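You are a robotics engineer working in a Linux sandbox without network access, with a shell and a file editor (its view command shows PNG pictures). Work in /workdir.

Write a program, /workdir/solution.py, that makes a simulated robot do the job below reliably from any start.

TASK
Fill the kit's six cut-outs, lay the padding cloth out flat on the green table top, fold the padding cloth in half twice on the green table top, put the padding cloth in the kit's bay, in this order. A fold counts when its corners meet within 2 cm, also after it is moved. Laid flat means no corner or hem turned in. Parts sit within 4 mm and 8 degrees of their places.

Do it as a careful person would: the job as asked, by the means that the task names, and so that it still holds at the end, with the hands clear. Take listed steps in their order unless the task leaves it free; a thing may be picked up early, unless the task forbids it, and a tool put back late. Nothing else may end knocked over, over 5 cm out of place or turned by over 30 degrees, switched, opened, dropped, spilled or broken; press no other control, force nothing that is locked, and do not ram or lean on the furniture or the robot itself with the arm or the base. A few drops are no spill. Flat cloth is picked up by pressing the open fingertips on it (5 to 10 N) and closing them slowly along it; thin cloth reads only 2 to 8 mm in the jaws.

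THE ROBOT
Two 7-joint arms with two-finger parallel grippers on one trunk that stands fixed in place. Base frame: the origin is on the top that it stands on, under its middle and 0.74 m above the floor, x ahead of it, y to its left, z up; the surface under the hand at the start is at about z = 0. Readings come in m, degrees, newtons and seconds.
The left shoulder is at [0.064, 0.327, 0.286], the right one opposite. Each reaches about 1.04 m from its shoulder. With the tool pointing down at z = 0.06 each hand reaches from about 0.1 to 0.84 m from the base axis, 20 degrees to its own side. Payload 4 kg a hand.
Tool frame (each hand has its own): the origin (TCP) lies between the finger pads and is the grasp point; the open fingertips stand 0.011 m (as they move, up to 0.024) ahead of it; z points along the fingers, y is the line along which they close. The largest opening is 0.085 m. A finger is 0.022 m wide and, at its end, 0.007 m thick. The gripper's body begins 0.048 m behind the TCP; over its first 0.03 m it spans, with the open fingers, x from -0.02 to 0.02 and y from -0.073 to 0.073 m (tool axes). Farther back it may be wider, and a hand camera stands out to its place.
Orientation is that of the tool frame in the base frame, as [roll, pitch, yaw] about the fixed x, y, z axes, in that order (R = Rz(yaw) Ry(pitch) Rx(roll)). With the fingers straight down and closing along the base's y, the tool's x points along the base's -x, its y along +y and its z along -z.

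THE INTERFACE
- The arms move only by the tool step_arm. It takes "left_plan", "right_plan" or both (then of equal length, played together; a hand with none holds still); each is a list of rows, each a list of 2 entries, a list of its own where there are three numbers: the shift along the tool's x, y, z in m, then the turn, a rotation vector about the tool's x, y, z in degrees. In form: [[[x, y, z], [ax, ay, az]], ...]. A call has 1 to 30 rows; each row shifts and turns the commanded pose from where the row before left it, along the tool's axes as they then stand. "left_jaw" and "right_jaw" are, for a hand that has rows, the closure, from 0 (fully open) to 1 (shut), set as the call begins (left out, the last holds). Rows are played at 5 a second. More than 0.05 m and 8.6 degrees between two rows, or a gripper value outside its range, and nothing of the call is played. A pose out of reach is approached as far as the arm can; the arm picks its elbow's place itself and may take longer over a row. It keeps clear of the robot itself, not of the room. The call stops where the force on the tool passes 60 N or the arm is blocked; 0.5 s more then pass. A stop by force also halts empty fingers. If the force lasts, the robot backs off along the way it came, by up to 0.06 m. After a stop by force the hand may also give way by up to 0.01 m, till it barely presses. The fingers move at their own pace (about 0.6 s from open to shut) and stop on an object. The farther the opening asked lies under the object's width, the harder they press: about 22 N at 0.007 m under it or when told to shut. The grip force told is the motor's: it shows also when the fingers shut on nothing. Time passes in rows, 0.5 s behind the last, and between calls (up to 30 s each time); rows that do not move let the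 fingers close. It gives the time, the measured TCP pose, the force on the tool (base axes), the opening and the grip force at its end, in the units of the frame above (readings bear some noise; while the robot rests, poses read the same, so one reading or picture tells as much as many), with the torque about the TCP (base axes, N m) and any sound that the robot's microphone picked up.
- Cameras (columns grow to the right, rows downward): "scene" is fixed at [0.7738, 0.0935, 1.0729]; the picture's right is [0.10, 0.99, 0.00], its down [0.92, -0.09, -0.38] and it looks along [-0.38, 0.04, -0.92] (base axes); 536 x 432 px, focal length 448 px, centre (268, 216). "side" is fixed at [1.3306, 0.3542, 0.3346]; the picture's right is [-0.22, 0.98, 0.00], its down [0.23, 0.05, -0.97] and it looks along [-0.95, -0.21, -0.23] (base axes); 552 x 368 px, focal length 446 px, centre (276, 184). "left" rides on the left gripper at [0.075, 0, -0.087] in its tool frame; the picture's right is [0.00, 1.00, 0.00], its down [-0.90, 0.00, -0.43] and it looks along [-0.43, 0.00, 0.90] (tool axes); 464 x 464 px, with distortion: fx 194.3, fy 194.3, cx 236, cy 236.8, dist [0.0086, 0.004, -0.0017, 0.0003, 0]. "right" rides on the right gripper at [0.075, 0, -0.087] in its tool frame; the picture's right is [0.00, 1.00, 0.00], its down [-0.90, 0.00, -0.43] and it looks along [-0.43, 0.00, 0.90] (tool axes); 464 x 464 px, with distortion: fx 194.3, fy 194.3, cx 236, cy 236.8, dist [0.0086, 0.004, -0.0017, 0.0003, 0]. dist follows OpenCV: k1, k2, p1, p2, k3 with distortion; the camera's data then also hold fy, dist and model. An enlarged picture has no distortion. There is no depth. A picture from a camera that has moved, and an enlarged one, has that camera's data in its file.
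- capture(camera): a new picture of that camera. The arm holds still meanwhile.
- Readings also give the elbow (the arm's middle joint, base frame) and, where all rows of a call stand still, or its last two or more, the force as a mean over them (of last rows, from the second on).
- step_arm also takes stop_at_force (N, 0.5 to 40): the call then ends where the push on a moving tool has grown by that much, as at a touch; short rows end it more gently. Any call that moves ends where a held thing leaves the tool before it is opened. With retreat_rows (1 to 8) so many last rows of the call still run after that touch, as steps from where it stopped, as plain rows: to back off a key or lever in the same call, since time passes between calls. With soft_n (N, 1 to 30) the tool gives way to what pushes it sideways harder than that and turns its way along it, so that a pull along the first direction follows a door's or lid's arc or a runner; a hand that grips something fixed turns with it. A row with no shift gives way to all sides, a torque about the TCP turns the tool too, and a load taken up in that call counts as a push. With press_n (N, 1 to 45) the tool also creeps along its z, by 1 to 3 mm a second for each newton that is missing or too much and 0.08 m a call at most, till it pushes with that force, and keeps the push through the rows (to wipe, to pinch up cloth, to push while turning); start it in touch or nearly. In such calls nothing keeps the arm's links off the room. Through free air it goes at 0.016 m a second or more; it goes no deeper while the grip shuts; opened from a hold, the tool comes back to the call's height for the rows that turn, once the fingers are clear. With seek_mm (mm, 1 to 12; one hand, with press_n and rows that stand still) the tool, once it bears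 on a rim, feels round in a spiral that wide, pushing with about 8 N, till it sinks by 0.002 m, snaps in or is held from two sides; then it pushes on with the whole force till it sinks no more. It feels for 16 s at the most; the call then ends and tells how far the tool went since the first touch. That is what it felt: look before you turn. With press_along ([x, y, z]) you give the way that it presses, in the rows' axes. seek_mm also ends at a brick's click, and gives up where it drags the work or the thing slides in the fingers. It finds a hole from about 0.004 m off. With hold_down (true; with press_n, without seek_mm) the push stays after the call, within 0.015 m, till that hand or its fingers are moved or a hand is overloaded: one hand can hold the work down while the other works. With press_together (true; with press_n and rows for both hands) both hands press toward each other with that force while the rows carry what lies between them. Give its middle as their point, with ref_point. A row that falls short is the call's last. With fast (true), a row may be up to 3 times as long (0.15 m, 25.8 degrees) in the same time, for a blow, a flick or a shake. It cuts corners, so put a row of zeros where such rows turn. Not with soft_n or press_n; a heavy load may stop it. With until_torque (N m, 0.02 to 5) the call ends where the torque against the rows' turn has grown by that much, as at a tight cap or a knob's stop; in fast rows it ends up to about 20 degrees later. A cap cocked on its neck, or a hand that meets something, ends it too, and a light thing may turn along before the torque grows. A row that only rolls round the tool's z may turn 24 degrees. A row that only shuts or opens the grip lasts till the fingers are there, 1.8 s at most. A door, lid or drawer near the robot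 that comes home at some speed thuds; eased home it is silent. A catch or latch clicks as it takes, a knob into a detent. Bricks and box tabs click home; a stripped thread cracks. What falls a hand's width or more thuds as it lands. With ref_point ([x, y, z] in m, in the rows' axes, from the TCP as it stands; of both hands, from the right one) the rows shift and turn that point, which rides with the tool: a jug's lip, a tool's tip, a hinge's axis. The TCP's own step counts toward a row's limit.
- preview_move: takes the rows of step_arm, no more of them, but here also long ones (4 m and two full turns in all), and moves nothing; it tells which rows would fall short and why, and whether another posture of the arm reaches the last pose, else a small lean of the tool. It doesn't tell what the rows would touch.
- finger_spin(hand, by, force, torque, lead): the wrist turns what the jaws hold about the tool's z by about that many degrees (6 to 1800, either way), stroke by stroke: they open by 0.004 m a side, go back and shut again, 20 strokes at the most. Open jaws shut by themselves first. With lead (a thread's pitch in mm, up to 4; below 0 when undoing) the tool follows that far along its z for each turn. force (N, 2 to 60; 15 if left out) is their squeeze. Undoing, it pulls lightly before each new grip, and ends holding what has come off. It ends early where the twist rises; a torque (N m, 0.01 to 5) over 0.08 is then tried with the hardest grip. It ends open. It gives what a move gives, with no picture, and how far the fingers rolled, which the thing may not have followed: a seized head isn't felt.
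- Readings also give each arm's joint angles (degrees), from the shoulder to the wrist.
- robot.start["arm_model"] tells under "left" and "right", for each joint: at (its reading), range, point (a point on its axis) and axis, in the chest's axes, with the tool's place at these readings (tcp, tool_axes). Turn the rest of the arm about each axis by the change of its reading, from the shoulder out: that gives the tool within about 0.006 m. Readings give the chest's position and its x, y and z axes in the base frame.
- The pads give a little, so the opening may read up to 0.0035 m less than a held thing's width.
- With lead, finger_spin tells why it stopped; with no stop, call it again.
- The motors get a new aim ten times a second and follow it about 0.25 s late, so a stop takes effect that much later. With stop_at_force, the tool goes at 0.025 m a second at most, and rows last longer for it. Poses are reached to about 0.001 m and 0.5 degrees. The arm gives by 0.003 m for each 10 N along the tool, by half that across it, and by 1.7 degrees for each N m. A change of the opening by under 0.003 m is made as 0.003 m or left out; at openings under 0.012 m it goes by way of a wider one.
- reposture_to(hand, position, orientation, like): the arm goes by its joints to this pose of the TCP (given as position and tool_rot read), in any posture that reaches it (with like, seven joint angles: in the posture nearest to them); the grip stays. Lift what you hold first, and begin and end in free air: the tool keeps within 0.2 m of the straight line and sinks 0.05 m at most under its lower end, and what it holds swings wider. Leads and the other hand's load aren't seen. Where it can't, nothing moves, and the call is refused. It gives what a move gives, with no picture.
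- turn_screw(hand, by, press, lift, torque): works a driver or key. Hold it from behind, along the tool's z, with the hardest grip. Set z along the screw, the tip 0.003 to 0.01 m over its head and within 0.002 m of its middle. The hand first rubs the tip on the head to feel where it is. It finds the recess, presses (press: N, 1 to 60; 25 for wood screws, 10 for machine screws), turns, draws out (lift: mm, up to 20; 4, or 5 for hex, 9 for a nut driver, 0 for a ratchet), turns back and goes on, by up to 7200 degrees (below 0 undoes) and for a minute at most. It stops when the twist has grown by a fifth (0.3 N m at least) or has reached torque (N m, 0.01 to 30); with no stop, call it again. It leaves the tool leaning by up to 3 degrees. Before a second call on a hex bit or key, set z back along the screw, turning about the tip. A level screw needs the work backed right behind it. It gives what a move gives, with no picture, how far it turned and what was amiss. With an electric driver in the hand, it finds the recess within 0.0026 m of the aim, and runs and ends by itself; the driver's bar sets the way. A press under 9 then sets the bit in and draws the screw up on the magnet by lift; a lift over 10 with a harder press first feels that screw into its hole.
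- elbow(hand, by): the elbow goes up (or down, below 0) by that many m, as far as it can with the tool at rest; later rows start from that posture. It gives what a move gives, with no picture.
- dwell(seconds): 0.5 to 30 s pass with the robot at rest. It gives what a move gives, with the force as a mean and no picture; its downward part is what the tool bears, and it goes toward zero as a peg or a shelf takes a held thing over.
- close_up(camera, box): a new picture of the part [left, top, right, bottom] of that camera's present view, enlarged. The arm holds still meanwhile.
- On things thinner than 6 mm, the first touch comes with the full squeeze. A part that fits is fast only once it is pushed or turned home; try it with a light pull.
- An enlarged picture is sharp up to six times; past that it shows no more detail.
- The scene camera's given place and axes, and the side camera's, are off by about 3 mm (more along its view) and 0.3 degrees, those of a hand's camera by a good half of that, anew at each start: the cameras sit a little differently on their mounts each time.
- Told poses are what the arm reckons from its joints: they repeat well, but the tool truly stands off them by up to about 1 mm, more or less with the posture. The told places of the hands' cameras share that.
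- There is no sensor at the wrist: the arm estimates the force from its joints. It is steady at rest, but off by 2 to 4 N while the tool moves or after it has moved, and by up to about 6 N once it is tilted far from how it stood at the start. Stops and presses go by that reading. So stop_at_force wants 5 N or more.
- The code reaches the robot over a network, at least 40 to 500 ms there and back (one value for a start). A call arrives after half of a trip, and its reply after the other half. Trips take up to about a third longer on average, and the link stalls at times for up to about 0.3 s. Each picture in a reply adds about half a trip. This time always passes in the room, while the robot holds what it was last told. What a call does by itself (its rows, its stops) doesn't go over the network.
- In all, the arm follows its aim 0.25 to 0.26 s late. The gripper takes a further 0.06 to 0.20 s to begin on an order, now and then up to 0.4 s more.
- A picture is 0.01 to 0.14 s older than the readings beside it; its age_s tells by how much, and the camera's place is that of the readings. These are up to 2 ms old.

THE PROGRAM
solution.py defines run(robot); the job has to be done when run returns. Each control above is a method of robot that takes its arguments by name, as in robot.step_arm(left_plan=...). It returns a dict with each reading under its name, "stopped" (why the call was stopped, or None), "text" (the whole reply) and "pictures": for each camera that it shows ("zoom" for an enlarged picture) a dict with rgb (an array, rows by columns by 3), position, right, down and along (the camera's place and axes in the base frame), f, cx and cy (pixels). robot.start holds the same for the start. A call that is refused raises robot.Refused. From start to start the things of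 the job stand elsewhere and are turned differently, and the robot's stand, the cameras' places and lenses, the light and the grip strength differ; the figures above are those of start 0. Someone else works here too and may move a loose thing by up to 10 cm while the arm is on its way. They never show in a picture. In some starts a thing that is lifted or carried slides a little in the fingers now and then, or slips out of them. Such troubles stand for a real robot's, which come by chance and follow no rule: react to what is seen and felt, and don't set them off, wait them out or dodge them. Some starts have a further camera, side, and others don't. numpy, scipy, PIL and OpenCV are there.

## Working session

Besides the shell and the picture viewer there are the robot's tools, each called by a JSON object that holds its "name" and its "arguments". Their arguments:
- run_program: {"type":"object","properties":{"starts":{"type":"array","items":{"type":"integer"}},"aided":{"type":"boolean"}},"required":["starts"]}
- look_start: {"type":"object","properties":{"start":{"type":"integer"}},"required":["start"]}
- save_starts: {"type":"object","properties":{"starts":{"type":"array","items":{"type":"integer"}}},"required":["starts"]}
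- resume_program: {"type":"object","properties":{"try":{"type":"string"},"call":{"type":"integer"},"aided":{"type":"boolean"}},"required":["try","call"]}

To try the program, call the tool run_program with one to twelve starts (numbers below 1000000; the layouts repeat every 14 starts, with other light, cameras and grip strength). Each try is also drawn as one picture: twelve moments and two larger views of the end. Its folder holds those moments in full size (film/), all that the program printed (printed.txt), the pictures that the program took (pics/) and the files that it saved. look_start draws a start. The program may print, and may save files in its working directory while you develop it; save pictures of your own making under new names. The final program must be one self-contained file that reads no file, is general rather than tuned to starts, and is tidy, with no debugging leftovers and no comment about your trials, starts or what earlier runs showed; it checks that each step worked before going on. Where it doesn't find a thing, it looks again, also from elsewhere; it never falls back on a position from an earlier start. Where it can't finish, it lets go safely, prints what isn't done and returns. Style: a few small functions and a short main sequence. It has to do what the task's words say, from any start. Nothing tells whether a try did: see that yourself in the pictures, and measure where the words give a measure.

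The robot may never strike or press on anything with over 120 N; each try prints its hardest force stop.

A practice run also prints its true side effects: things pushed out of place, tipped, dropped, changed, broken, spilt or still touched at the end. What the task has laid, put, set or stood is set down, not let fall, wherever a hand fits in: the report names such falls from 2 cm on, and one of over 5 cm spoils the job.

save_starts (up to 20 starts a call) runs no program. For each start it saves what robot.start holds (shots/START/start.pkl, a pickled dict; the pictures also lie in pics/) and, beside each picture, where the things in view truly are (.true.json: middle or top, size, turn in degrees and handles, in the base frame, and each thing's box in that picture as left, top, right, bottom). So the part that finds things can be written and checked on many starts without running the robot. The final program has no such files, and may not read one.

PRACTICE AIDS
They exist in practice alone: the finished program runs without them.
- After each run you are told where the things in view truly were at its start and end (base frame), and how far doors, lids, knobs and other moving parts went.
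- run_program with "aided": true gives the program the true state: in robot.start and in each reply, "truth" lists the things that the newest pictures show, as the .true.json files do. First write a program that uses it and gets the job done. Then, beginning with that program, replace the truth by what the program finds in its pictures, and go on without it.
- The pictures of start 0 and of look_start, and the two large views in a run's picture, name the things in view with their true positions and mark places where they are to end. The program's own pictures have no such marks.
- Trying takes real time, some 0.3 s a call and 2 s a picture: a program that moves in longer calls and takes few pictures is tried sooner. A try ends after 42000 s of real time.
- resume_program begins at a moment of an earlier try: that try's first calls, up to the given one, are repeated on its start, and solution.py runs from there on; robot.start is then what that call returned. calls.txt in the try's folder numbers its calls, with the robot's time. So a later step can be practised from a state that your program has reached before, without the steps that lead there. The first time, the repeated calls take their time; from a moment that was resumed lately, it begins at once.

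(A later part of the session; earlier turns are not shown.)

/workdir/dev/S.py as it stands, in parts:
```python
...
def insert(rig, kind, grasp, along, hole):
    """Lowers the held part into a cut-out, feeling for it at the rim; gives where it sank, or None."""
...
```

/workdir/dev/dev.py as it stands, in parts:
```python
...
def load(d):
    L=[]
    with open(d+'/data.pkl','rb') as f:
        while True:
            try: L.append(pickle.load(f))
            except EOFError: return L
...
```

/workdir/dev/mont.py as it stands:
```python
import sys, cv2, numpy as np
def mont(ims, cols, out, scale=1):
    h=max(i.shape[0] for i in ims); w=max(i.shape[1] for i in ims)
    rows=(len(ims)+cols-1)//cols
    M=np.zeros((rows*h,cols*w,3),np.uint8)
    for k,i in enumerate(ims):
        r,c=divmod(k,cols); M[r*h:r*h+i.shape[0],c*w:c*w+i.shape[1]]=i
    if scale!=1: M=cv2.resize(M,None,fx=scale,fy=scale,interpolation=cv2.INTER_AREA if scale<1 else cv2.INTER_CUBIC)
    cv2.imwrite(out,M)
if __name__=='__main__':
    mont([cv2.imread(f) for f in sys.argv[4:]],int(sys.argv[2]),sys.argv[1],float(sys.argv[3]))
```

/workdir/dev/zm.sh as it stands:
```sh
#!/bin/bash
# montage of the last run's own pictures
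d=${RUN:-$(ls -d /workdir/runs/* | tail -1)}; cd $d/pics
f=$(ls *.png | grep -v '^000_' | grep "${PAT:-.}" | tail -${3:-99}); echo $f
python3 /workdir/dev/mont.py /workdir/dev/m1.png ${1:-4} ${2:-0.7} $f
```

{"name": "run_program", "arguments": {"starts": [0,2,3,4,5,6,7,8,9,10,12,13], "aided": true}}

```text
start 0: the program ran to its end; ended at 259 s after 136 calls; force stops 0; side effects: none; picture: runs/043_start0/film.png
truly, at the start (base frame, m): lashing coil middle [0.396, -0.081, 0.013], turned -134.0 degrees; small cam buckle middle [0.424, 0.202, 0.01], turned -72.0 degrees; edge guard middle [0.487, 0.149, 0.018], turned -156.0 degrees; lashing coil middle [0.497, -0.009, 0.013], turned 40.0 degrees; small cam buckle middle [0.368, 0.095, 0.01], turned 47.0 degrees; edge guard middle [0.283, 0.094, 0.018], turned -145.0 degrees; padding cloth middle [0.198, -0.143, 0.019], its own corners [[0.172, -0.244, 0.007], [0.242, -0.173, 0.002], [0.282, -0.114, 0.001], [0.143, -0.093, 0.002]], 21% lying open; green table top top [0.276, 0.163, 0.0], turned 45.0 degrees; kit's bay top [0.54, 0.365, 0.004], turned 45.0 degrees; leaflet middle [0.362, 0.521, 0.133], turned 42.0 degrees; kit tray middle [0.594, 0.311, 0.012], turned 45.0 degrees
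truly, at the end (base frame, m): lashing coil middle [0.6, 0.215, 0.029], turned -134.0 degrees; small cam buckle middle [0.651, 0.264, 0.026], turned 45.0 degrees; edge guard middle [0.748, 0.266, 0.034], turned 44.0 degrees; lashing coil middle [0.647, 0.167, 0.029], turned 24.0 degrees; small cam buckle middle [0.698, 0.218, 0.026], turned 45.0 degrees; edge guard middle [0.698, 0.313, 0.037], turned 45.0 degrees; padding cloth middle [0.198, -0.143, 0.019], its own corners [[0.172, -0.244, 0.007], [0.242, -0.173, 0.002], [0.282, -0.114, 0.001], [0.143, -0.093, 0.002]], 21% lying open; green table top top [0.276, 0.163, 0.0], turned 45.0 degrees; kit's bay top [0.543, 0.367, 0.004], turned 45.0 degrees; leaflet middle [0.362, 0.521, 0.133], turned 42.0 degrees; kit tray middle [0.596, 0.313, 0.012], turned 45.0 degrees

start 2: the program ran to its end; ended at 252 s after 140 calls; force stops 0; side effects: none; picture: runs/043_start2/film.png
truly, at the start (base frame, m): lashing coil middle [0.272, -0.099, 0.013], turned 132.0 degrees; small cam buckle middle [0.404, 0.258, 0.01], turned -103.0 degrees; edge guard middle [0.597, 0.06, 0.018], turned 175.0 degrees; lashing coil middle [0.449, 0.038, 0.013], turned 61.0 degrees; small cam buckle middle [0.395, 0.136, 0.01], turned -174.0 degrees; edge guard middle [0.478, -0.057, 0.018], turned -68.0 degrees; padding cloth middle [0.146, -0.069, 0.023], its own corners [[0.087, -0.166, 0.008], [0.177, -0.104, 0.009], [0.257, -0.032, 0.001], [0.088, -0.024, 0.001]], 24% lying open; green table top top [0.276, 0.163, 0.0], turned 45.0 degrees; kit's bay top [0.54, 0.365, 0.004], turned 45.0 degrees; leaflet middle [0.323, 0.475, 0.133], turned 44.0 degrees; kit tray middle [0.594, 0.311, 0.012], turned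 45.0 degrees
truly, at the end (base frame, m): lashing coil middle [0.596, 0.213, 0.029], turned 148.0 degrees; small cam buckle middle [0.649, 0.265, 0.026], turned 46.0 degrees; edge guard middle [0.741, 0.266, 0.034], turned 46.0 degrees; lashing coil middle [0.646, 0.166, 0.029], turned 47.0 degrees; small cam buckle middle [0.696, 0.218, 0.026], turned 46.0 degrees; edge guard middle [0.694, 0.315, 0.034], turned 46.0 degrees; padding cloth middle [0.146, -0.069, 0.023], its own corners [[0.087, -0.166, 0.008], [0.177, -0.104, 0.009], [0.257, -0.032, 0.001], [0.088, -0.024, 0.001]], 24% lying open; green table top top [0.276, 0.163, 0.0], turned 45.0 degrees; kit's bay top [0.537, 0.364, 0.004], turned 46.0 degrees; leaflet middle [0.323, 0.475, 0.133], turned 44.0 degrees; kit tray middle [0.591, 0.311, 0.012], turned 46.0 degrees

start 3: the program ran to its end; ended at 337 s after 199 calls; force stops 0; side effects: none; picture: runs/043_start3/film.png
truly, at the start (base frame, m): lashing coil middle [0.368, 0.213, 0.013], turned -141.0 degrees; small cam buckle middle [0.326, 0.369, 0.01], turned 124.0 degrees; edge guard middle [0.485, 0.094, 0.018], turned -43.0 degrees; lashing coil middle [0.118, 0.136, 0.013], turned 160.0 degrees; small cam buckle middle [0.196, 0.33, 0.01], turned -97.0 degrees; edge guard middle [0.476, 0.227, 0.018], turned 156.0 degrees; padding cloth middle [0.261, -0.113, 0.018], its own corners [[0.325, -0.204, 0.004], [0.312, -0.101, 0.001], [0.286, -0.021, 0.001], [0.169, -0.121, 0.002]], 22% lying open; green table top top [0.18, 0.21, 0.0], turned 90.0 degrees; kit's bay top [0.224, 0.54, 0.004], turned 90.0 degrees; kit tray middle [0.3, 0.54, 0.012], turned 90.0 degrees
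truly, at the end (base frame, m): lashing coil middle [0.372, 0.473, 0.029], turned -171.0 degrees; small cam buckle middle [0.439, 0.546, 0.026], turned 90.0 degrees; edge guard middle [0.372, 0.615, 0.034], turned 90.0 degrees; lashing coil middle [0.118, 0.136, 0.013], turned 160.0 degrees; small cam buckle middle [0.373, 0.547, 0.026], turned 90.0 degrees; edge guard middle [0.44, 0.615, 0.034], turned 90.0 degrees; padding cloth middle [0.261, -0.113, 0.018], its own corners [[0.325, -0.204, 0.004], [0.312, -0.101, 0.001], [0.286, -0.021, 0.001], [0.169, -0.121, 0.002]], 22% lying open; green table top top [0.18, 0.21, 0.0], turned 90.0 degrees; kit's bay top [0.224, 0.54, 0.004], turned 90.0 degrees; kit tray middle [0.3, 0.54, 0.012], turned 90.0 degrees

start 4: the program ran to its end; ended at 178 s after 132 calls; force stops 0; side effects: none; picture: runs/043_start4/film.png
truly, at the start (base frame, m): lashing coil middle [0.509, 0.104, 0.013], turned 129.0 degrees; small cam buckle middle [0.34, 0.132, 0.01], turned -16.0 degrees; edge guard middle [0.486, -0.018, 0.018], turned 13.0 degrees; lashing coil middle [0.379, 0.256, 0.013], turned -100.0 degrees; small cam buckle middle [0.436, 0.079, 0.01], turned -143.0 degrees; edge guard middle [0.334, 0.036, 0.018], turned 63.0 degrees; padding cloth middle [0.167, -0.138, 0.021], its own corners [[0.11, -0.229, 0.006], [0.203, -0.184, 0.001], [0.263, -0.138, 0.001], [0.111, -0.067, 0.001]], 22% lying open; green table top top [0.276, 0.163, 0.0], turned 45.0 degrees; kit's bay top [0.54, 0.365, 0.004], turned 45.0 degrees; kit tray middle [0.594, 0.311, 0.012], turned 45.0 degrees; leaflet middle [0.396, 0.585, 0.133], turned 41.0 degrees
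truly, at the end (base frame, m): lashing coil middle [0.598, 0.215, 0.029], turned 70.0 degrees; small cam buckle middle [0.65, 0.265, 0.026], turned 45.0 degrees; edge guard middle [0.745, 0.266, 0.034], turned 45.0 degrees; lashing coil middle [0.646, 0.166, 0.029], turned -129.0 degrees; small cam buckle middle [0.696, 0.217, 0.026], turned 45.0 degrees; edge guard middle [0.697, 0.313, 0.034], turned 45.0 degrees; padding cloth middle [0.167, -0.138, 0.021], its own corners [[0.11, -0.229, 0.006], [0.203, -0.184, 0.001], [0.263, -0.138, 0.001], [0.111, -0.067, 0.001]], 22% lying open; green table top top [0.276, 0.163, 0.0], turned 45.0 degrees; kit's bay top [0.54, 0.365, 0.004], turned 45.0 degrees; leaflet middle [0.396, 0.585, 0.133], turned 41.0 degrees; kit tray middle [0.594, 0.311, 0.012], turned 45.0 degrees

start 5: the program ran to its end; ended at 245 s after 137 calls; force stops 0; side effects: none; picture: runs/043_start5/film.png
truly, at the start (base frame, m): lashing coil middle [0.341, -0.062, 0.013], turned -38.0 degrees; small cam buckle middle [0.601, 0.069, 0.01], turned -159.0 degrees; edge guard middle [0.186, 0.062, 0.018], turned -162.0 degrees; lashing coil middle [0.351, 0.047, 0.013], turned -44.0 degrees; small cam buckle middle [0.403, 0.187, 0.01], turned -38.0 degrees; edge guard middle [0.447, 0.035, 0.018], turned 69.0 degrees; padding cloth middle [0.12, -0.141, 0.019], its own corners [[0.095, -0.249, 0.005], [0.162, -0.186, 0.002], [0.2, -0.114, 0.001], [0.063, -0.093, 0.001]], 23% lying open; green table top top [0.276, 0.163, 0.0], turned 45.0 degrees; kit's bay top [0.54, 0.365, 0.004], turned 45.0 degrees; leaflet middle [0.346, 0.546, 0.133], turned 43.0 degrees; kit tray middle [0.594, 0.311, 0.012], turned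 45.0 degrees
truly, at the end (base frame, m): lashing coil middle [0.598, 0.213, 0.029], turned -38.0 degrees; small cam buckle middle [0.649, 0.264, 0.026], turned 45.0 degrees; edge guard middle [0.696, 0.312, 0.034], turned 45.0 degrees; lashing coil middle [0.646, 0.165, 0.029], turned -44.0 degrees; small cam buckle middle [0.696, 0.217, 0.026], turned 45.0 degrees; edge guard middle [0.746, 0.265, 0.034], turned 45.0 degrees; padding cloth middle [0.12, -0.141, 0.019], its own corners [[0.095, -0.249, 0.005], [0.162, -0.186, 0.002], [0.2, -0.114, 0.001], [0.063, -0.093, 0.001]], 23% lying open; green table top top [0.276, 0.163, 0.0], turned 45.0 degrees; kit's bay top [0.54, 0.365, 0.004], turned 45.0 degrees; leaflet middle [0.346, 0.546, 0.133], turned 43.0 degrees; kit tray middle [0.594, 0.311, 0.012], turned 45.0 degrees

start 6: the program ran to its end; ended at 475 s after 288 calls; force stops 0; side effects: none; picture: runs/043_start6/film.png
truly, at the start (base frame, m): lashing coil middle [0.355, 0.203, 0.013], turned -131.0 degrees; small cam buckle middle [0.214, 0.258, 0.01], turned -112.0 degrees; edge guard middle [0.213, 0.154, 0.018], turned -160.0 degrees; lashing coil middle [0.459, 0.156, 0.013], turned 172.0 degrees; small cam buckle middle [0.32, 0.302, 0.01], turned 117.0 degrees; edge guard middle [0.236, 0.348, 0.018], turned 94.0 degrees; padding cloth middle [0.34, -0.082, 0.018], its own corners [[0.393, -0.167, 0.01], [0.397, -0.079, 0.001], [0.371, 0.002, 0.001], [0.249, -0.101, 0.001]], 23% lying open; green table top top [0.18, 0.21, 0.0], turned 90.0 degrees; kit's bay top [0.224, 0.54, 0.004], turned 90.0 degrees; kit tray middle [0.3, 0.54, 0.012], turned 90.0 degrees
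truly, at the end (base frame, m): lashing coil middle [0.372, 0.472, 0.029], turned -132.0 degrees; small cam buckle middle [0.373, 0.543, 0.026], turned 90.0 degrees; edge guard middle [0.372, 0.215, 0.02], turned -93.0 degrees; lashing coil middle [0.441, 0.472, 0.029], turned -174.0 degrees; small cam buckle middle [0.442, 0.543, 0.026], turned 90.0 degrees; edge guard middle [0.49, 0.361, 0.02], turned 3.0 degrees; padding cloth middle [0.34, -0.082, 0.018], its own corners [[0.393, -0.167, 0.01], [0.397, -0.079, 0.001], [0.371, 0.002, 0.001], [0.249, -0.101, 0.001]], 23% lying open; green table top top [0.18, 0.21, 0.0], turned 90.0 degrees; kit's bay top [0.225, 0.538, 0.004], turned 90.0 degrees; kit tray middle [0.301, 0.538, 0.012], turned 90.0 degrees; leaflet middle [-0.021, 0.615, 0.133], turned 90.0 degrees

start 7: the program ran to its end; ended at 207 s after 132 calls; force stops 0; side effects: none; picture: runs/043_start7/film.png
truly, at the start (base frame, m): lashing coil middle [0.572, 0.062, 0.013], turned 118.0 degrees; small cam buckle middle [0.273, 0.035, 0.01], turned -6.0 degrees; edge guard middle [0.44, 0.181, 0.018], turned 156.0 degrees; lashing coil middle [0.367, 0.122, 0.013], turned 69.0 degrees; small cam buckle middle [0.36, -0.013, 0.01], turned -59.0 degrees; edge guard middle [0.467, 0.093, 0.018], turned 22.0 degrees; padding cloth middle [0.186, -0.1, 0.019], its own corners [[0.198, -0.21, 0.009], [0.24, -0.13, 0.001], [0.261, -0.043, 0.001], [0.109, -0.061, 0.002]], 23% lying open; green table top top [0.276, 0.163, 0.0], turned 45.0 degrees; kit's bay top [0.54, 0.365, 0.004], turned 45.0 degrees; leaflet middle [0.293, 0.488, 0.133], turned 52.0 degrees; kit tray middle [0.594, 0.311, 0.012], turned 45.0 degrees
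truly, at the end (base frame, m): lashing coil middle [0.642, 0.166, 0.029], turned 41.0 degrees; small cam buckle middle [0.648, 0.265, 0.026], turned 44.0 degrees; edge guard middle [0.743, 0.263, 0.034], turned 43.0 degrees; lashing coil middle [0.596, 0.217, 0.029], turned 23.0 degrees; small cam buckle middle [0.694, 0.216, 0.026], turned 43.0 degrees; edge guard middle [0.697, 0.313, 0.034], turned 43.0 degrees; padding cloth middle [0.186, -0.1, 0.019], its own corners [[0.198, -0.21, 0.009], [0.24, -0.13, 0.001], [0.261, -0.043, 0.001], [0.109, -0.061, 0.002]], 23% lying open; green table top top [0.276, 0.163, 0.0], turned 45.0 degrees; kit's bay top [0.542, 0.369, 0.004], turned 44.0 degrees; leaflet middle [0.293, 0.488, 0.133], turned 52.0 degrees; kit tray middle [0.594, 0.314, 0.012], turned 44.0 degrees

start 8: the program ran to its end; ended at 242 s after 141 calls; force stops 0; side effects: none; picture: runs/043_start8/film.png
truly, at the start (base frame, m): lashing coil middle [0.463, 0.028, 0.013], turned 35.0 degrees; small cam buckle middle [0.4, 0.174, 0.01], turned -170.0 degrees; edge guard middle [0.5, 0.13, 0.018], turned -56.0 degrees; lashing coil middle [0.373, 0.075, 0.013], turned 145.0 degrees; small cam buckle middle [0.381, -0.042, 0.01], turned 111.0 degrees; edge guard middle [0.583, 0.091, 0.018], turned -56.0 degrees; padding cloth middle [0.136, -0.145, 0.019], its own corners [[0.139, -0.246, 0.006], [0.188, -0.146, 0.001], [0.203, -0.087, 0.012], [0.084, -0.097, 0.001]], 20% lying open; green table top top [0.276, 0.163, 0.0], turned 45.0 degrees; kit's bay top [0.54, 0.365, 0.004], turned 45.0 degrees; leaflet middle [0.317, 0.495, 0.133], turned 45.0 degrees; kit tray middle [0.594, 0.311, 0.012], turned 45.0 degrees
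truly, at the end (base frame, m): lashing coil middle [0.645, 0.167, 0.029], turned -55.0 degrees; small cam buckle middle [0.648, 0.266, 0.026], turned 45.0 degrees; edge guard middle [0.697, 0.313, 0.034], turned 45.0 degrees; lashing coil middle [0.599, 0.214, 0.029], turned 85.0 degrees; small cam buckle middle [0.696, 0.217, 0.026], turned 45.0 degrees; edge guard middle [0.744, 0.265, 0.034], turned 45.0 degrees; padding cloth middle [0.136, -0.145, 0.019], its own corners [[0.139, -0.246, 0.006], [0.188, -0.146, 0.001], [0.203, -0.087, 0.012], [0.084, -0.097, 0.001]], 20% lying open; green table top top [0.276, 0.163, 0.0], turned 45.0 degrees; kit's bay top [0.54, 0.365, 0.004], turned 45.0 degrees; leaflet middle [0.317, 0.495, 0.133], turned 45.0 degrees; kit tray middle [0.593, 0.312, 0.012], turned 45.0 degrees

start 9: the program ran to its end; ended at 208 s after 135 calls; force stops 0; side effects: none; picture: runs/043_start9/film.png
truly, at the start (base frame, m): lashing coil middle [0.503, 0.079, 0.013], turned 40.0 degrees; small cam buckle middle [0.311, 0.114, 0.01], turned 154.0 degrees; edge guard middle [0.472, -0.031, 0.018], turned 153.0 degrees; lashing coil middle [0.284, 0.01, 0.013], turned 104.0 degrees; small cam buckle middle [0.399, -0.109, 0.01], turned -139.0 degrees; edge guard middle [0.481, 0.172, 0.018], turned 38.0 degrees; padding cloth middle [0.162, -0.167, 0.019], its own corners [[0.137, -0.269, 0.006], [0.202, -0.201, 0.001], [0.242, -0.104, 0.001], [0.064, -0.124, 0.001]], 25% lying open; green table top top [0.276, 0.163, 0.0], turned 45.0 degrees; kit's bay top [0.54, 0.365, 0.004], turned 45.0 degrees; kit tray middle [0.594, 0.311, 0.012], turned 45.0 degrees; leaflet middle [0.318, 0.511, 0.133], turned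 49.0 degrees
truly, at the end (base frame, m): lashing coil middle [0.647, 0.166, 0.029], turned 25.0 degrees; small cam buckle middle [0.649, 0.264, 0.026], turned 45.0 degrees; edge guard middle [0.698, 0.312, 0.034], turned 45.0 degrees; lashing coil middle [0.598, 0.214, 0.029], turned 104.0 degrees; small cam buckle middle [0.697, 0.215, 0.026], turned 45.0 degrees; edge guard middle [0.746, 0.265, 0.034], turned 45.0 degrees; padding cloth middle [0.162, -0.167, 0.019], its own corners [[0.137, -0.269, 0.006], [0.202, -0.201, 0.001], [0.242, -0.104, 0.001], [0.064, -0.124, 0.001]], 25% lying open; green table top top [0.276, 0.163, 0.0], turned 45.0 degrees; kit's bay top [0.54, 0.365, 0.004], turned 45.0 degrees; leaflet middle [0.318, 0.511, 0.133], turned 49.0 degrees; kit tray middle [0.594, 0.311, 0.012], turned 45.0 degrees

start 10: the program ran to its end; ended at 245 s after 163 calls; force stops 0; side effects: none; picture: runs/043_start10/film.png
truly, at the start (base frame, m): lashing coil middle [0.393, 0.048, 0.013], turned -27.0 degrees; small cam buckle middle [0.545, 0.123, 0.01], turned 92.0 degrees; edge guard middle [0.252, -0.107, 0.018], turned -47.0 degrees; lashing coil middle [0.171, 0.151, 0.013], turned -49.0 degrees; small cam buckle middle [0.336, 0.121, 0.01], turned -166.0 degrees; edge guard middle [0.43, 0.223, 0.018], turned -177.0 degrees; padding cloth middle [0.153, -0.123, 0.023], its own corners [[0.11, -0.205, 0.009], [0.194, -0.164, 0.001], [0.25, -0.079, 0.03], [0.088, -0.075, 0.003]], 22% lying open; green table top top [0.276, 0.163, 0.0], turned 45.0 degrees; kit's bay top [0.54, 0.365, 0.004], turned 45.0 degrees; leaflet middle [0.359, 0.525, 0.133], turned 47.0 degrees; kit tray middle [0.594, 0.311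, 0.012], turned 45.0 degrees
truly, at the end (base frame, m): lashing coil middle [0.644, 0.164, 0.029], turned -39.0 degrees; small cam buckle middle [0.694, 0.218, 0.026], turned 46.0 degrees; edge guard middle [0.694, 0.312, 0.034], turned 45.0 degrees; lashing coil middle [0.596, 0.213, 0.029], turned -63.0 degrees; small cam buckle middle [0.645, 0.264, 0.026], turned 45.0 degrees; edge guard middle [0.742, 0.266, 0.034], turned 45.0 degrees; padding cloth middle [0.152, -0.123, 0.023], its own corners [[0.11, -0.205, 0.009], [0.194, -0.164, 0.001], [0.244, -0.127, 0.001], [0.088, -0.074, 0.002]], 23% lying open; green table top top [0.276, 0.163, 0.0], turned 45.0 degrees; kit's bay top [0.536, 0.364, 0.004], turned 46.0 degrees; leaflet middle [0.359, 0.525, 0.133], turned 47.0 degrees; kit tray middle [0.59, 0.31, 0.012], turned 46.0 degrees

start 12: the program ran to its end; ended at 311 s after 198 calls; force stops 0; side effects: none; picture: runs/043_start12/film.png
truly, at the start (base frame, m): lashing coil middle [0.582, 0.028, 0.013], turned 34.0 degrees; small cam buckle middle [0.339, 0.238, 0.01], turned -117.0 degrees; edge guard middle [0.484, 0.169, 0.018], turned 58.0 degrees; lashing coil middle [0.416, 0.09, 0.013], turned 34.0 degrees; small cam buckle middle [0.384, -0.038, 0.01], turned 72.0 degrees; edge guard middle [0.272, 0.083, 0.018], turned -133.0 degrees; padding cloth middle [0.203, -0.084, 0.022], its own corners [[0.136, -0.167, 0.007], [0.233, -0.132, 0.001], [0.299, -0.092, 0.001], [0.157, -0.015, 0.001]], 21% lying open; green table top top [0.276, 0.163, 0.0], turned 45.0 degrees; kit's bay top [0.54, 0.365, 0.004], turned 45.0 degrees; leaflet middle [0.383, 0.561, 0.133], turned 41.0 degrees; kit tray middle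 [0.594, 0.311, 0.012], turned 45.0 degrees
truly, at the end (base frame, m): lashing coil middle [0.635, 0.162, 0.029], turned 16.0 degrees; small cam buckle middle [0.688, 0.21, 0.026], turned 43.0 degrees; edge guard middle [0.737, 0.257, 0.034], turned 43.0 degrees; lashing coil middle [0.588, 0.212, 0.029], turned 4.0 degrees; small cam buckle middle [0.641, 0.26, 0.026], turned 43.0 degrees; edge guard middle [0.69, 0.306, 0.034], turned 43.0 degrees; padding cloth middle [0.203, -0.084, 0.022], its own corners [[0.136, -0.167, 0.007], [0.233, -0.132, 0.001], [0.299, -0.092, 0.001], [0.157, -0.015, 0.001]], 21% lying open; green table top top [0.276, 0.163, 0.0], turned 45.0 degrees; kit's bay top [0.535, 0.364, 0.004], turned 43.0 degrees; leaflet middle [0.383, 0.561, 0.133], turned 41.0 degrees; kit tray middle [0.587, 0.309, 0.012], turned 43.0 degrees

start 13: the program ran to its end; ended at 369 s after 214 calls; force stops 0; side effects: none; picture: runs/043_start13/film.png
truly, at the start (base frame, m): lashing coil middle [0.233, 0.25, 0.013], turned -151.0 degrees; small cam buckle middle [0.475, 0.165, 0.01], turned -175.0 degrees; edge guard middle [0.552, 0.05, 0.018], turned -114.0 degrees; lashing coil middle [0.566, 0.281, 0.013], turned -61.0 degrees; small cam buckle middle [0.467, 0.052, 0.01], turned -164.0 degrees; edge guard middle [0.382, 0.096, 0.018], turned -41.0 degrees; padding cloth middle [0.441, -0.08, 0.024], its own corners [[0.484, -0.185, 0.005], [0.497, -0.083, 0.001], [0.475, 0.017, 0.001], [0.378, -0.087, 0.001]], 20% lying open; green table top top [0.28, 0.21, 0.0], turned 90.0 degrees; kit's bay top [0.324, 0.54, 0.004], turned 90.0 degrees; kit tray middle [0.4, 0.54, 0.012], turned 90.0 degrees; leaflet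 middle [0.09, 0.625, 0.133], turned 93.0 degrees
truly, at the end (base frame, m): lashing coil middle [0.474, 0.467, 0.029], turned -137.0 degrees; small cam buckle middle [0.475, 0.538, 0.026], turned 90.0 degrees; edge guard middle [0.542, 0.608, 0.034], turned 90.0 degrees; lashing coil middle [0.541, 0.467, 0.029], turned -58.0 degrees; small cam buckle middle [0.542, 0.539, 0.026], turned 90.0 degrees; edge guard middle [0.473, 0.607, 0.034], turned 90.0 degrees; padding cloth middle [0.441, -0.08, 0.024], its own corners [[0.484, -0.185, 0.005], [0.497, -0.083, 0.001], [0.475, 0.017, 0.001], [0.378, -0.087, 0.001]], 20% lying open; green table top top [0.28, 0.21, 0.0], turned 90.0 degrees; kit's bay top [0.326, 0.534, 0.004], turned 90.0 degrees; kit tray middle [0.402, 0.533, 0.012], turned 90.0 degrees
```

```bash
cd /workdir && for d in runs/043_*; do echo == $d; grep -E "SEEK|FAILED|DONE|COVERED|short|left the tool|None|centred|reposture|real|fall short" $d/log.txt | grep -v "again None" | cut -c1-170; done
```

```text
== runs/043_start0
   14 reposture left [133.8 -36.4 126.8 58.2 28.4 97.1 2.6]
   42   centred {left:-0.001646 right:0} [0.8462 1]
   74   centred {left:-0.001767 right:0} [0.8686 1]
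  153   SEEK 0.5 [ 0.7362 -3.4609]
  247   SEEK 4.8 [-4.1278  0.581 ]
  259 DONE calls [136]
  259 real 226.6
== runs/043_start10
   30   centred {left:0.001232 right:0} [0.8653 0.9167]
  100   centred {left:0.001527 right:0} [0.8682 0.9722]
  173   SEEK 3.4 [-4.1105 -4.6273]
  245 DONE calls [163]
  245 real 224
== runs/043_start12
   30   centred {left:0.0001718 right:0} [0.858 0.9167]
   55   centred {left:-0.0003452 right:0} [0.8724 0.9167]
   80   SEEK 7 [4.0653 7.4043]
  106   centred {left:3.465e-05 right:0} [0.8623 0.9444]
  311 DONE calls [198]
  311 real 271.8
== runs/043_start13
   51   centred {left:-0.0006588 right:0} [0.8754 1]
  124   centred {left:-0.0006279 right:0} [0.8625 1]
  159    stopped: stopped in row 9 (left hand): the held thing left the tool; the commanded pose is now the measured one
  159   hole None [0.0001993 0]
  164   seated None [0.5417 0.3158] [[0.472 0.474 0.029] -136 0]
  246   SEEK 2.7 [-4.1535  8.8063]
  288   SEEK -0.6 [-0.5811 -1.3204]
  358   SEEK 0 [ 1.3458 -2.7347]
  369 DONE calls [214]
  369 real 310.3
== runs/043_start2
   13 reposture left [-175.3 -39.5 -115.7 55.6 -36 102.1 45]
   41   centred {left:0.00111 right:0} [0.8777 0.9722]
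   71   centred {left:0.001502 right:0} [0.8627 1]
   86   SEEK 0.6 [0.8926 2.7636]
  212   SEEK 1 [1.8083 2.2989]
  252 DONE calls [140]
  252 real 223.6
== runs/043_start3
   33   centred {left:-0.0006025 right:0} [0.8698 0.6667]
   88   centred {left:-0.001093 right:0} [0.8628 0.9444]
  206    short right 0.02761 [0.1483 0.3152 0.088 ] 200 at [  0.1675   0.3064   0.1058 199.9001   0.06     0.1281] [90.3 57.4 25.9 53.9 -22.6 72.9 -48.8]
  209    short right 0.02818 [0.1461 0.311  0.088 ] 200 at [  0.1672   0.3067   0.1062 199.8      0.0941   0.0339] [90.3 57.3 25.8 54.1 -22.6 72.9 -48.8]
  337 DONE calls [199]
  337 real 278.1
== runs/043_start4
   27   centred {left:0.0001998 right:0} [0.8938 0.7222]
   51   centred {left:0.0003493 right:0} [0.8919 0.8611]
  178 DONE calls [132]
  178 real 160.9
== runs/043_start5
   36   centred {left:-0.001753 right:0} [0.8461 0.8333]
   68   centred {left:-0.001254 right:0} [0.8361 0.75]
  124   SEEK 2.2 [3.7324 1.3676]
  234   SEEK -0.6 [ 2.5604 -1.2509]
  245 DONE calls [137]
  245 real 213.3
== runs/043_start6
   29   centred {left:-0.000501 right:0} [0.7423 1]
   56   centred {left:-0.0005512 right:0} [0.906 1]
  149   SEEK 2.4 [-2.0489  3.5199]
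  255    stopped: stopped in row 5 (right hand): the held thing left the tool; the commanded pose is now the measured one
  340    stopped: stopped in row 7 (left hand): the held thing left the tool; the commanded pose is now the measured one
  342   seated None [0.0001063 0.1842] [[0.442 0.543 0.026] 90 0]
  411    stopped: stopped in row 18 (left hand): the held thing left the tool; the commanded pose is now the measured one
  411   hole None [0.472 0.3974]
  415   hole None [0.4794 0.5256]
  425   study left guard [0.3696 0.2158] 177.8 None [0.4963 0.6184]
  433   study left guard [0.458 0.464] 139.2 None [0.3886 0.1974]
  443   study left guard [0.372 0.216] 220.2 None [0.4751 0.6974]
  456   study left guard [0.372 0.216] 150 None [0.4956 0.6579]
  458   study left guard [0.492 0.354] 150 None [0.4929 0.6974]
  460   study left guard [0.486 0.362] 150.1 None [0.4839 0.6447]
  461   study left guard [0.492 0.36 ] 150 None [0.4855 0.6316]
  464   study left guard [0.356 0.19 ] 150 None [0.4714 0.5263]
  465   study left guard [0.378 0.242] 150 None [0.4892 0.6842]
  468   study left guard [0.396 0.498] 150.1 None [0.2308 0.2895]
  472   study left guard [0.3723 0.2153] 177.1 None [0.497 0.5921]
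  475   study left guard [0.35  0.462] 177.1 None [0.1991 0.4342]
  475 FAILED no loose guard was found
  475 real 417
== runs/043_start7
   32   centred {left:-0.0001672 right:0} [0.8457 0.75]
   59   centred {left:-5.894e-05 right:0} [0.8641 0.6944]
  143   SEEK 1.1 [1.3358 1.0301]
  207 DONE calls [132]
  207 real 187.5
== runs/043_start8
   35   centred {left:-3.372e-05 right:0} [0.8491 0.8611]
   48   SEEK -0.2 [1.582  1.7496]
   69   centred {left:-9.379e-05 right:0} [0.8836 0.8611]
   84   SEEK -0.1 [-1.25    0.1636]
  118   SEEK -0.2 [0.8328 1.9373]
  129   study left buckle [0.4   0.174] 180 None [0.587 0.3947]
  167   SEEK -0.2 [1.894  0.6727]
  241 DONE calls [141]
  241 real 210.6
== runs/043_start9
   32   centred {left:0.0002972 right:0} [0.8362 1]
   60   centred {left:-0.0001577 right:0} [0.8177 1]
  112   study left buckle [0.506 0.15 ] 179.9 None [0.4856 0.2368]
  208 DONE calls [135]
  208 real 184.7
```

```bash
cd /workdir && sed -n 1,40p runs/043_start3/log.txt | grep -v "stopped: stopped in row . (left hand): the force" | cut -c1-150; for s in 0 2 5 6 7 8 10 12 13; do echo == $s; grep -B6 -A1 SEEK runs/043_start$s/log.txt | grep -E "grip|above|SEEK|seated| in " | cut -c1-120; done
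```

```text
   17 tray 0.6266 [0.3019 0.543 ] 90
   17 FILL coil -0.1405
   23   study left coil [0.372 0.216] 180 [[0.368  0.2151] -1.222e-22] [0.903 1]
   26   study left coil [0.368  0.2151] 240 [[0.367 0.215] 0] [0.9139 0.9167]
   27   again [ 0.0924 -0.3275] [0.8819 0.6667]
   31   grip 0.0544 -0.413 [[ 0.4  0.8 16. ] 0]
   33   centred {left:-0.0006025 right:0} [0.8698 0.6667]
   36   hole [[-2.9846 -2.2496] 90] [0.811 0.8472]
   39   above [0.5524 0.5504] 0.1 [[ 0.4 -0.2 16.5] 0]
   42   in 0
   46   seated [[0.3979 0.9604] -90] [0.913 1] [[0.439 0.475 0.029] 158 0]
   46 FILL coil -0.0718
   54   study left coil [0.432 0.492] 180 [[0.4393 0.4756] -3.616e-22] [0.8214 1]
   58   study left coil [0.4393 0.4756] 90 [[0.4383 0.4736] 0] [0.8239 1]
   60   again [-0.2202 -3.9317] [0.8294 1]
   64   grip 0.0544 -0.08866 [[ 1.  -1.1 24. ] 0]
   79   study left coil [0.4   0.218] 180.1 [[0.3968 0.2179] 0] [0.9008 1]
   81   study left coil [0.3968 0.2179] 150 [[0.397  0.2175] 0] [0.9088 1]
   83   again [-0.1509 -0.3137] [0.8756 0.9722]
   87   grip 0.054 0.1605 [[-0.3  0.9 16.7] 0]
   88   centred {left:-0.001093 right:0} [0.8628 0.9444]
   91   hole [[-2.2242 -2.6034] 90] [0.814 0.8333]
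   94   above [-0.5137 -0.8034] 0.2003 [[-0.9 -0.2 16.8] 1]
   96    stopped: stopped in row 10 (left hand): the force on the tool changed by as much as was asked; the commanded pose now lies on the row's lin
   96   in 0.7
  100   seated [[-0.1716 -0.7292] -90] [0.9108 1] [[0.372 0.473 0.029] -171 0]
  100 FILL buckle -0.1405
  125   study right buckle [0.328 0.374] 200 [[0.3275 0.3691] 124.5] [0.5694 1]
  127   study right buckle [0.3275 0.3691] 200 [[0.3274 0.369 ] 124.4] [0.5773 1]
  129   again [-0.1575 -0.2224] [0.5351 0.9737]
  133   grip 0.0346 -0.5286 [[ 0.4 -0.8 18.5] 1]
  155   study left buckle [0.4   0.176] 179.8 [[0.3986 0.1722] 123.4] [0.5907 0.9211]
  157   study left buckle [0.3986 0.1722] 213.4 [[0.3985 0.1725] 123.6] [0.6111 1]
  159   again [4.2565 2.6193] [0.5852 0.6842]
  163   grip 0.0338 -0.3735 [[ 1.1  0.4 20.8] 0]
  167   hole [[-3.1072 -3.2001] 89.94] [0.8921 0.7805]
  170   above [-0.231  0.3  ] -0.143 [[ 0.1  0.  20.9] 0]
== 0
  136   grip 0.0341 -0.5107 [[-0.6 -0.5 21.2] 0]
  144   above [0.3917 0.0049] -0.04987 [[-1.1  0.1 20.7] 0]
  147    stopped: stopped in row 6 (left hand): the force on the tool changed by as much as was asked; the commanded pos
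  147   in 7.8
  153    stopped: stopped in row 3 (left hand): it sank and bears again, or is held from two sides; the commanded pose i
  153   SEEK 0.5 [ 0.7362 -3.4609]
  158   seated [[2.6854 0.4901] -0.1797] [0.6587 1] [[0.649 0.262 0.026] 45 0]
  216   grip 0.0048 -0.3479 [[ 8.8 17.  20.3] 0]
  227   above [-0.1673  0.0201] -0.03094 [[ 9.1 17.6 20.1] 0]
  229    stopped: stopped in row 7 (left hand): the force on the tool changed by as much as was asked; the commanded pos
  229   in 8.6
  247   SEEK 4.8 [-4.1278  0.581 ]
  252   seated [[ 1.6104 -0.2394] -0.3211] [0.8909 0.7632] [[0.698 0.313 0.037] 45 12]
== 2
   78   above [ 0.2562 -0.4184] 0 [[-1.1 -0.8 17.6] 0]
   80    stopped: stopped in row 7 (left hand): the force on the tool changed by as much as was asked; the commanded pos
   80   in 8.5
   86    stopped: stopped in row 3 (left hand): it sank and bears again, or is held from two sides; the commanded pose i
   86   SEEK 0.6 [0.8926 2.7636]
   90   seated [[ 0.902  -0.6008] -45] [0.9014 1] [[0.597 0.213 0.029] 148 0]
  183   grip 0.0047 0.3622 [[ -6.7 -17.2  20.3] 0]
  192   above [-0.3869 -0.1732] 0.02714 [[ -2.9 -17.5  20.9] 0]
  194    stopped: stopped in row 7 (left hand): the force on the tool changed by as much as was asked; the commanded pos
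  194   in 9.1
  212   SEEK 1 [1.8083 2.2989]
  216   seated [[1.9653 1.2332] 1.042] [0.8478 0.9605] [[0.741 0.266 0.034] 46 0]
== 5
  100   grip 0.034 0.1647 [[ 0.7  0.1 22. ] 0]
  108   above [0.5556 0.5688] 0.07909 [[-0.1 -0.7 21.9] 0]
  110    stopped: stopped in row 6 (left hand): the force on the tool changed by as much as was asked; the commanded pos
  110   in 8.5
  124    stopped: stopped in row 3 (left hand): it sank and bears again, or is held from two sides; the commanded pose i
  124   SEEK 2.2 [3.7324 1.3676]
  128   seated [[ 0.7611 -3.7787] 0.09714] [0.5506 1] [[0.696 0.217 0.026] 45 0]
  217   grip 0.0048 0.1468 [[  5.  -17.6  19.4] 0]
  228   above [-0.0008  0.4225] 0.02931 [[  3.8 -17.8  19.4] 0]
  230    stopped: stopped in row 7 (left hand): the force on the tool changed by as much as was asked; the commanded pos
  230   in 7.5
  234    stopped: stopped in row 3 (left hand): it sank and bears again, or is held from two sides; the commanded pose i
  234   SEEK -0.6 [ 2.5604 -1.2509]
  239   seated [[ 1.3654 -0.7507] -0.4804] [0.8062 0.9868] [[0.696 0.312 0.034] 45 0]
== 6
  123   grip 0.0341 0.5592 [[ 0.3 -0.3 21.4] 0]
  129   above [0.3511 0.0199] -0.1008 [[-0.   0.4 25.1] 2]
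  131    stopped: stopped in row 9 (left hand): the force on the tool changed by as much as was asked; the commanded pos
  131   in 4.9
  149   SEEK 2.4 [-2.0489  3.5199]
  153   seated [[0.8307 0.424 ] 0.04878] [0.5439 0.7632] [[0.442 0.543 0.026] 90 0]
== 7
  117   grip 0.0341 -0.2666 [[ 0.9 -0.4 20.5] 0]
  123   above [ 0.6311 -0.244 ] -0.09415 [[ 1.3 -0.1 23.7] 3]
  126    stopped: stopped in row 9 (left hand): the force on the tool changed by as much as was asked; the commanded pos
  126   in 4.6
  143   SEEK 1.1 [1.3358 1.0301]
  148   seated [[ 0.5003 -0.9098] -1.466] [0.5656 0.7895] [[0.648 0.265 0.026] 44 0]
== 8
   42   above [ 0.1678 -0.2303] 0 [[ 0.3  0.3 16.6] 0]
   44    stopped: stopped in row 7 (left hand): the force on the tool changed by as much as was asked; the commanded pos
   44   in 7.5
   48    stopped: stopped in row 3 (left hand): it sank and bears again, or is held from two sides; the commanded pose i
   48   SEEK -0.2 [1.582  1.7496]
   53   seated [[1.8387 0.4422] -45] [0.9002 1] [[0.645 0.167 0.029] -55 0]
   75   above [ 0.447  -0.4021] -0.3001 [[ 0.4  0.1 16.4] 0]
   78    stopped: stopped in row 7 (left hand): the force on the tool changed by as much as was asked; the commanded pos
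   78   in 7.6
   84    stopped: stopped in row 3 (left hand): it sank and bears again, or is held from two sides; the commanded pose i
   84   SEEK -0.1 [-1.25    0.1636]
   88   seated [[1.3869 0.5376] -45] [0.8753 1] [[0.599 0.214 0.029] 85 0]
  103   grip 0.034 0.6688 [[ 2.1  1.  20.9] 0]
  111   above [-0.1583  0.8069] -0.05789 [[ 0.5  0.5 20.1] 0]
  114    stopped: stopped in row 8 (left hand): the force on the tool changed by as much as was asked; the commanded pos
  114   in 7.8
  118    stopped: stopped in row 3 (left hand): it sank and bears again, or is held from two sides; the commanded pose i
  118   SEEK -0.2 [0.8328 1.9373]
  122   seated [[ 1.507  -1.1865] -0.2318] [0.5163 0.9737] [[0.696 0.217 0.026] 45 0]
  152   grip 0.034 0.516 [[ 0.6 -0.1 20.7] 0]
  161   above [-0.1576  0.1819] -0.01725 [[-0.8  0.2 21. ] 0]
  163    stopped: stopped in row 7 (left hand): the force on the tool changed by as much as was asked; the commanded pos
  163   in 7.9
  167    stopped: stopped in row 3 (left hand): it sank and bears again, or is held from two sides; the commanded pose i
  167   SEEK -0.2 [1.894  0.6727]
  172   seated [[ 0.4137 -2.1725] -0.1485] [0.5158 1] [[0.648 0.266 0.026] 45 0]
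== 10
  154   grip 0.034 0.07366 [[-1.5 -0.5 21.3] 0]
  164   above [0.0361 0.4141] 0.2886 [[-2.3  0.1 24.2] 3]
  166    stopped: stopped in row 5 (left hand): the force on the tool changed by as much as was asked; the commanded pos
  166   in 11.1
  173    stopped: stopped in row 3 (left hand): it sank and bears again, or is held from two sides; the commanded pose i
  173   SEEK 3.4 [-4.1105 -4.6273]
  177   seated [[ 2.1343 -1.3923] 0.4744] [0.6316 0.7632] [[0.645 0.264 0.026] 45 0]
== 12
   54   grip 0.0539 -0.02237 [[ 3.   0.  16.7] 0]
   60   above [ 0.459  -0.0203] -0.1 [[ 3.1 -0.7 23.3] 0]
   62    stopped: stopped in row 7 (left hand): the force on the tool changed by as much as was asked; the commanded pos
   62   in 6.7
   80   SEEK 7 [4.0653 7.4043]
   86    stopped: stopped in row 6 (left hand): the force on the tool changed by as much as was asked; the commanded pos
== 13
  226   grip 0.034 0.09235 [[ 0.9  0.4 21.5] 0]
  233   above [0.9535 0.1104] 0.2467 [[ 1.1 -0.5 24.9] 3]
  236    stopped: stopped in row 7 (left hand): the force on the tool changed by as much as was asked; the commanded pos
  236   in 4.9
  246   SEEK 2.7 [-4.1535  8.8063]
  251   seated [[1.6206 2.1755] -0.4493] [0.6528 0.8684] [[0.475 0.538 0.026] 90 0]
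  270   grip 0.0048 -0.6106 [[  3.5 -18.1  18.9] 0]
  281   above [ 0.9126 -0.607 ] -0.1867 [[  3.2 -17.   19.7] 0]
  284    stopped: stopped in row 7 (left hand): the force on the tool changed by as much as was asked; the commanded pos
  284   in 7.3
  288    stopped: stopped in row 3 (left hand): it sank and bears again, or is held from two sides; the commanded pose i
  288   SEEK -0.6 [-0.5811 -1.3204]
  292   seated [[ 1.8134 -0.6553] 0.2647] [0.8722 0.9079] [[0.542 0.608 0.034] 90 0]
  342   grip 0.0048 -0.839 [[  2.9 -17.2  19.5] 0]
  351   above [0.9265 0.2626] -0.03275 [[  2.6 -17.9  19.9] 0]
  353    stopped: stopped in row 7 (left hand): the force on the tool changed by as much as was asked; the commanded pos
  353   in 7.8
  358    stopped: stopped in row 3 (left hand): it sank and bears again, or is held from two sides; the commanded pose i
  358   SEEK 0 [ 1.3458 -2.7347]
  362   seated [[ 1.5252 -1.062 ] -0.1185] [0.8739 0.9737] [[0.473 0.607 0.034] 90 0]
```

```bash
cd /workdir && sed -n '/FILL guard/,$p' runs/043_start6/log.txt | grep -v preview| head -48 | cut -c1-150; ls runs/043_start6/pics | tail -22 | tr '\n' ' '; python3 - <<'E'
import sys; sys.path.insert(0,'dev'); import dev
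L=dev.load('runs/043_start6')
print([t for t in L[-3]['truth'] if t['name']=='edge guard'])
E
RUN=/workdir/runs/043_start6 PAT=zoom dev/zm.sh 4 0.45 12
```

```text
  226 FILL guard -0.1405
  245   study right guard [0.234 0.348] 199.8 [[0.2377 0.3507] 94.03] [0.9065 0.9737]
  246   study right guard [0.2377 0.3507] 199.8 [[0.2376 0.3506] 93.93] [0.8948 0.9737]
  248   again [4.9664 0.3647] [0.6907 0.6711]
  253   grip 0.0048 0.3718 [[ -2.9 -17.1  18.3] 0]
  255    stopped: stopped in row 5 (right hand): the held thing left the tool; the commanded pose is now the measured one
  282   study right guard [0.298 0.318] 199.9 [[0.2981 0.3222] 92.79] [0.923 0.9868]
  284   study right guard [0.2981 0.3222] 199.9 [[0.2981 0.3222] 92.89] [0.8989 1]
  287   again None [0.5752 0.4211]
  291   grip 0.0048 -0.9441 [[  6.1 -17.7  17.3] 0]
  314   study left guard [0.392 0.232] 180 [[0.3861 0.2318] 92.43] [0.9279 0.8947]
  316   study left guard [0.3861 0.2318] 182.4 [[0.3861 0.2319] 92.57] [0.9167 1]
  317   again None [0.0001063 0.3026]
  322   grip 0 -0.1575 [[-97.1 -34.6  19.4] 0]
  329   study left guard [0.48  0.252] 180 [[0.4771 0.2542] 90.96] [0.9242 1]
  331   study left guard [0.4771 0.2542] 181 [[0.4771 0.2541] 91.18] [0.9143 1]
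  332   again [ 0.3898 -0.1295] [0.6814 0.9737]
  337   grip 0.0048 -0.6663 [[ -6.7 -17.5  19.6] 0]
  340    stopped: stopped in row 7 (left hand): the held thing left the tool; the commanded pose is now the measured one
  340   hole [[-0.6879 -4.3996] 89.7] [0.9017 1]
  342   seated None [0.0001063 0.1842] [[0.442 0.543 0.026] 90 0]
  346 tray 0.4021 [0.2989 0.465 ] 90
  364   study right guard [0.216 0.15 ] 200 [[0.2149 0.1578] 199.7] [0.9068 0.9737]
  366   study right guard [0.2149 0.1578] 200 [[0.2147 0.1576] 199.7] [0.9228 0.9605]
  370   again [-3.6389 -2.9401] [0.7086 1]
  374   grip 0.0048 -0.6059 [[ -2.7 -17.6  19. ] 0]
  397   study left guard [0.292 0.07 ] 89.8 [[0.291  0.0721] 199.8] [0.8102 0.9737]
  400   study left guard [0.291  0.0721] 19.78 [[0.2904 0.0718] 199.8] [0.8347 0.9737]
  402   again [-0.8655 -0.0702] [0.5428 0.7632]
  406   grip 0.0048 -0.9341 [[  4.7 -17.2  19.7] 0]
  411    stopped: stopped in row 18 (left hand): the held thing left the tool; the commanded pose is now the measured one
  411   hole None [0.472 0.3974]
  415   hole None [0.4794 0.5256]
  419 tray 0.4059 [0.2989 0.465 ] 90
  424   study left guard [0.376 0.214] 180 [[0.3696 0.2158] 177.8] [0.5029 0.6711]
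  425   study left guard [0.3696 0.2158] 177.8 None [0.4963 0.6184]
  433   study left guard [0.458 0.464] 139.2 None [0.3886 0.1974]
  443   study left guard [0.372 0.216] 220.2 None [0.4751 0.6974]
  456   study left guard [0.372 0.216] 150 None [0.4956 0.6579]
  458   study left guard [0.492 0.354] 150 None [0.4929 0.6974]
  460   study left guard [0.486 0.362] 150.1 None [0.4839 0.6447]
  461   study left guard [0.492 0.36 ] 150 None [0.4855 0.6316]
  464   study left guard [0.356 0.19 ] 150 None [0.4714 0.5263]
  465   study left guard [0.378 0.242] 150 None [0.4892 0.6842]
  468   study left guard [0.396 0.498] 150.1 None [0.2308 0.2895]
  470   study left guard [0.402 0.246] 150.1 [[0.3723 0.2153] 177.1] [0.5131 0.6579]
  472   study left guard [0.3723 0.2153] 177.1 None [0.497 0.5921]
  475   study left guard [0.35  0.462] 177.1 None [0.1991 0.4342]
307_left.json 307_left.png 309_zoom.json 309_zoom.png 311_zoom.json 311_zoom.png 313_zoom.json 313_zoom.png 316_zoom.json 316_zoom.png 318_zoom.json 318_zoom.png 320_zoom.json 320_zoom.png 322_zoom.json 322_zoom.png 324_zoom.json 324_zoom.png 326_zoom.json 326_zoom.png 328_zoom.json 328_zoom.png [{'name': 'edge guard', 'centre': [0.372, 0.215, 0.02], 'size': [0.04, 0.04, 0.035], 'yaw': -93.0, 'tilt': 90, 'foot_top_z': [0.0, 0.04]}, {'name': 'edge guard', 'centre': [0.49, 0.361, 0.02], 'size': [0.04, 0.04, 0.035], 'yaw': 3.0, 'tilt': 90, 'foot_top_z': [0.0, 0.04]}]
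296_zoom.png 303_zoom.png 309_zoom.png 311_zoom.png 313_zoom.png 316_zoom.png 318_zoom.png 320_zoom.png 322_zoom.png 324_zoom.png 326_zoom.png 328_zoom.png
```

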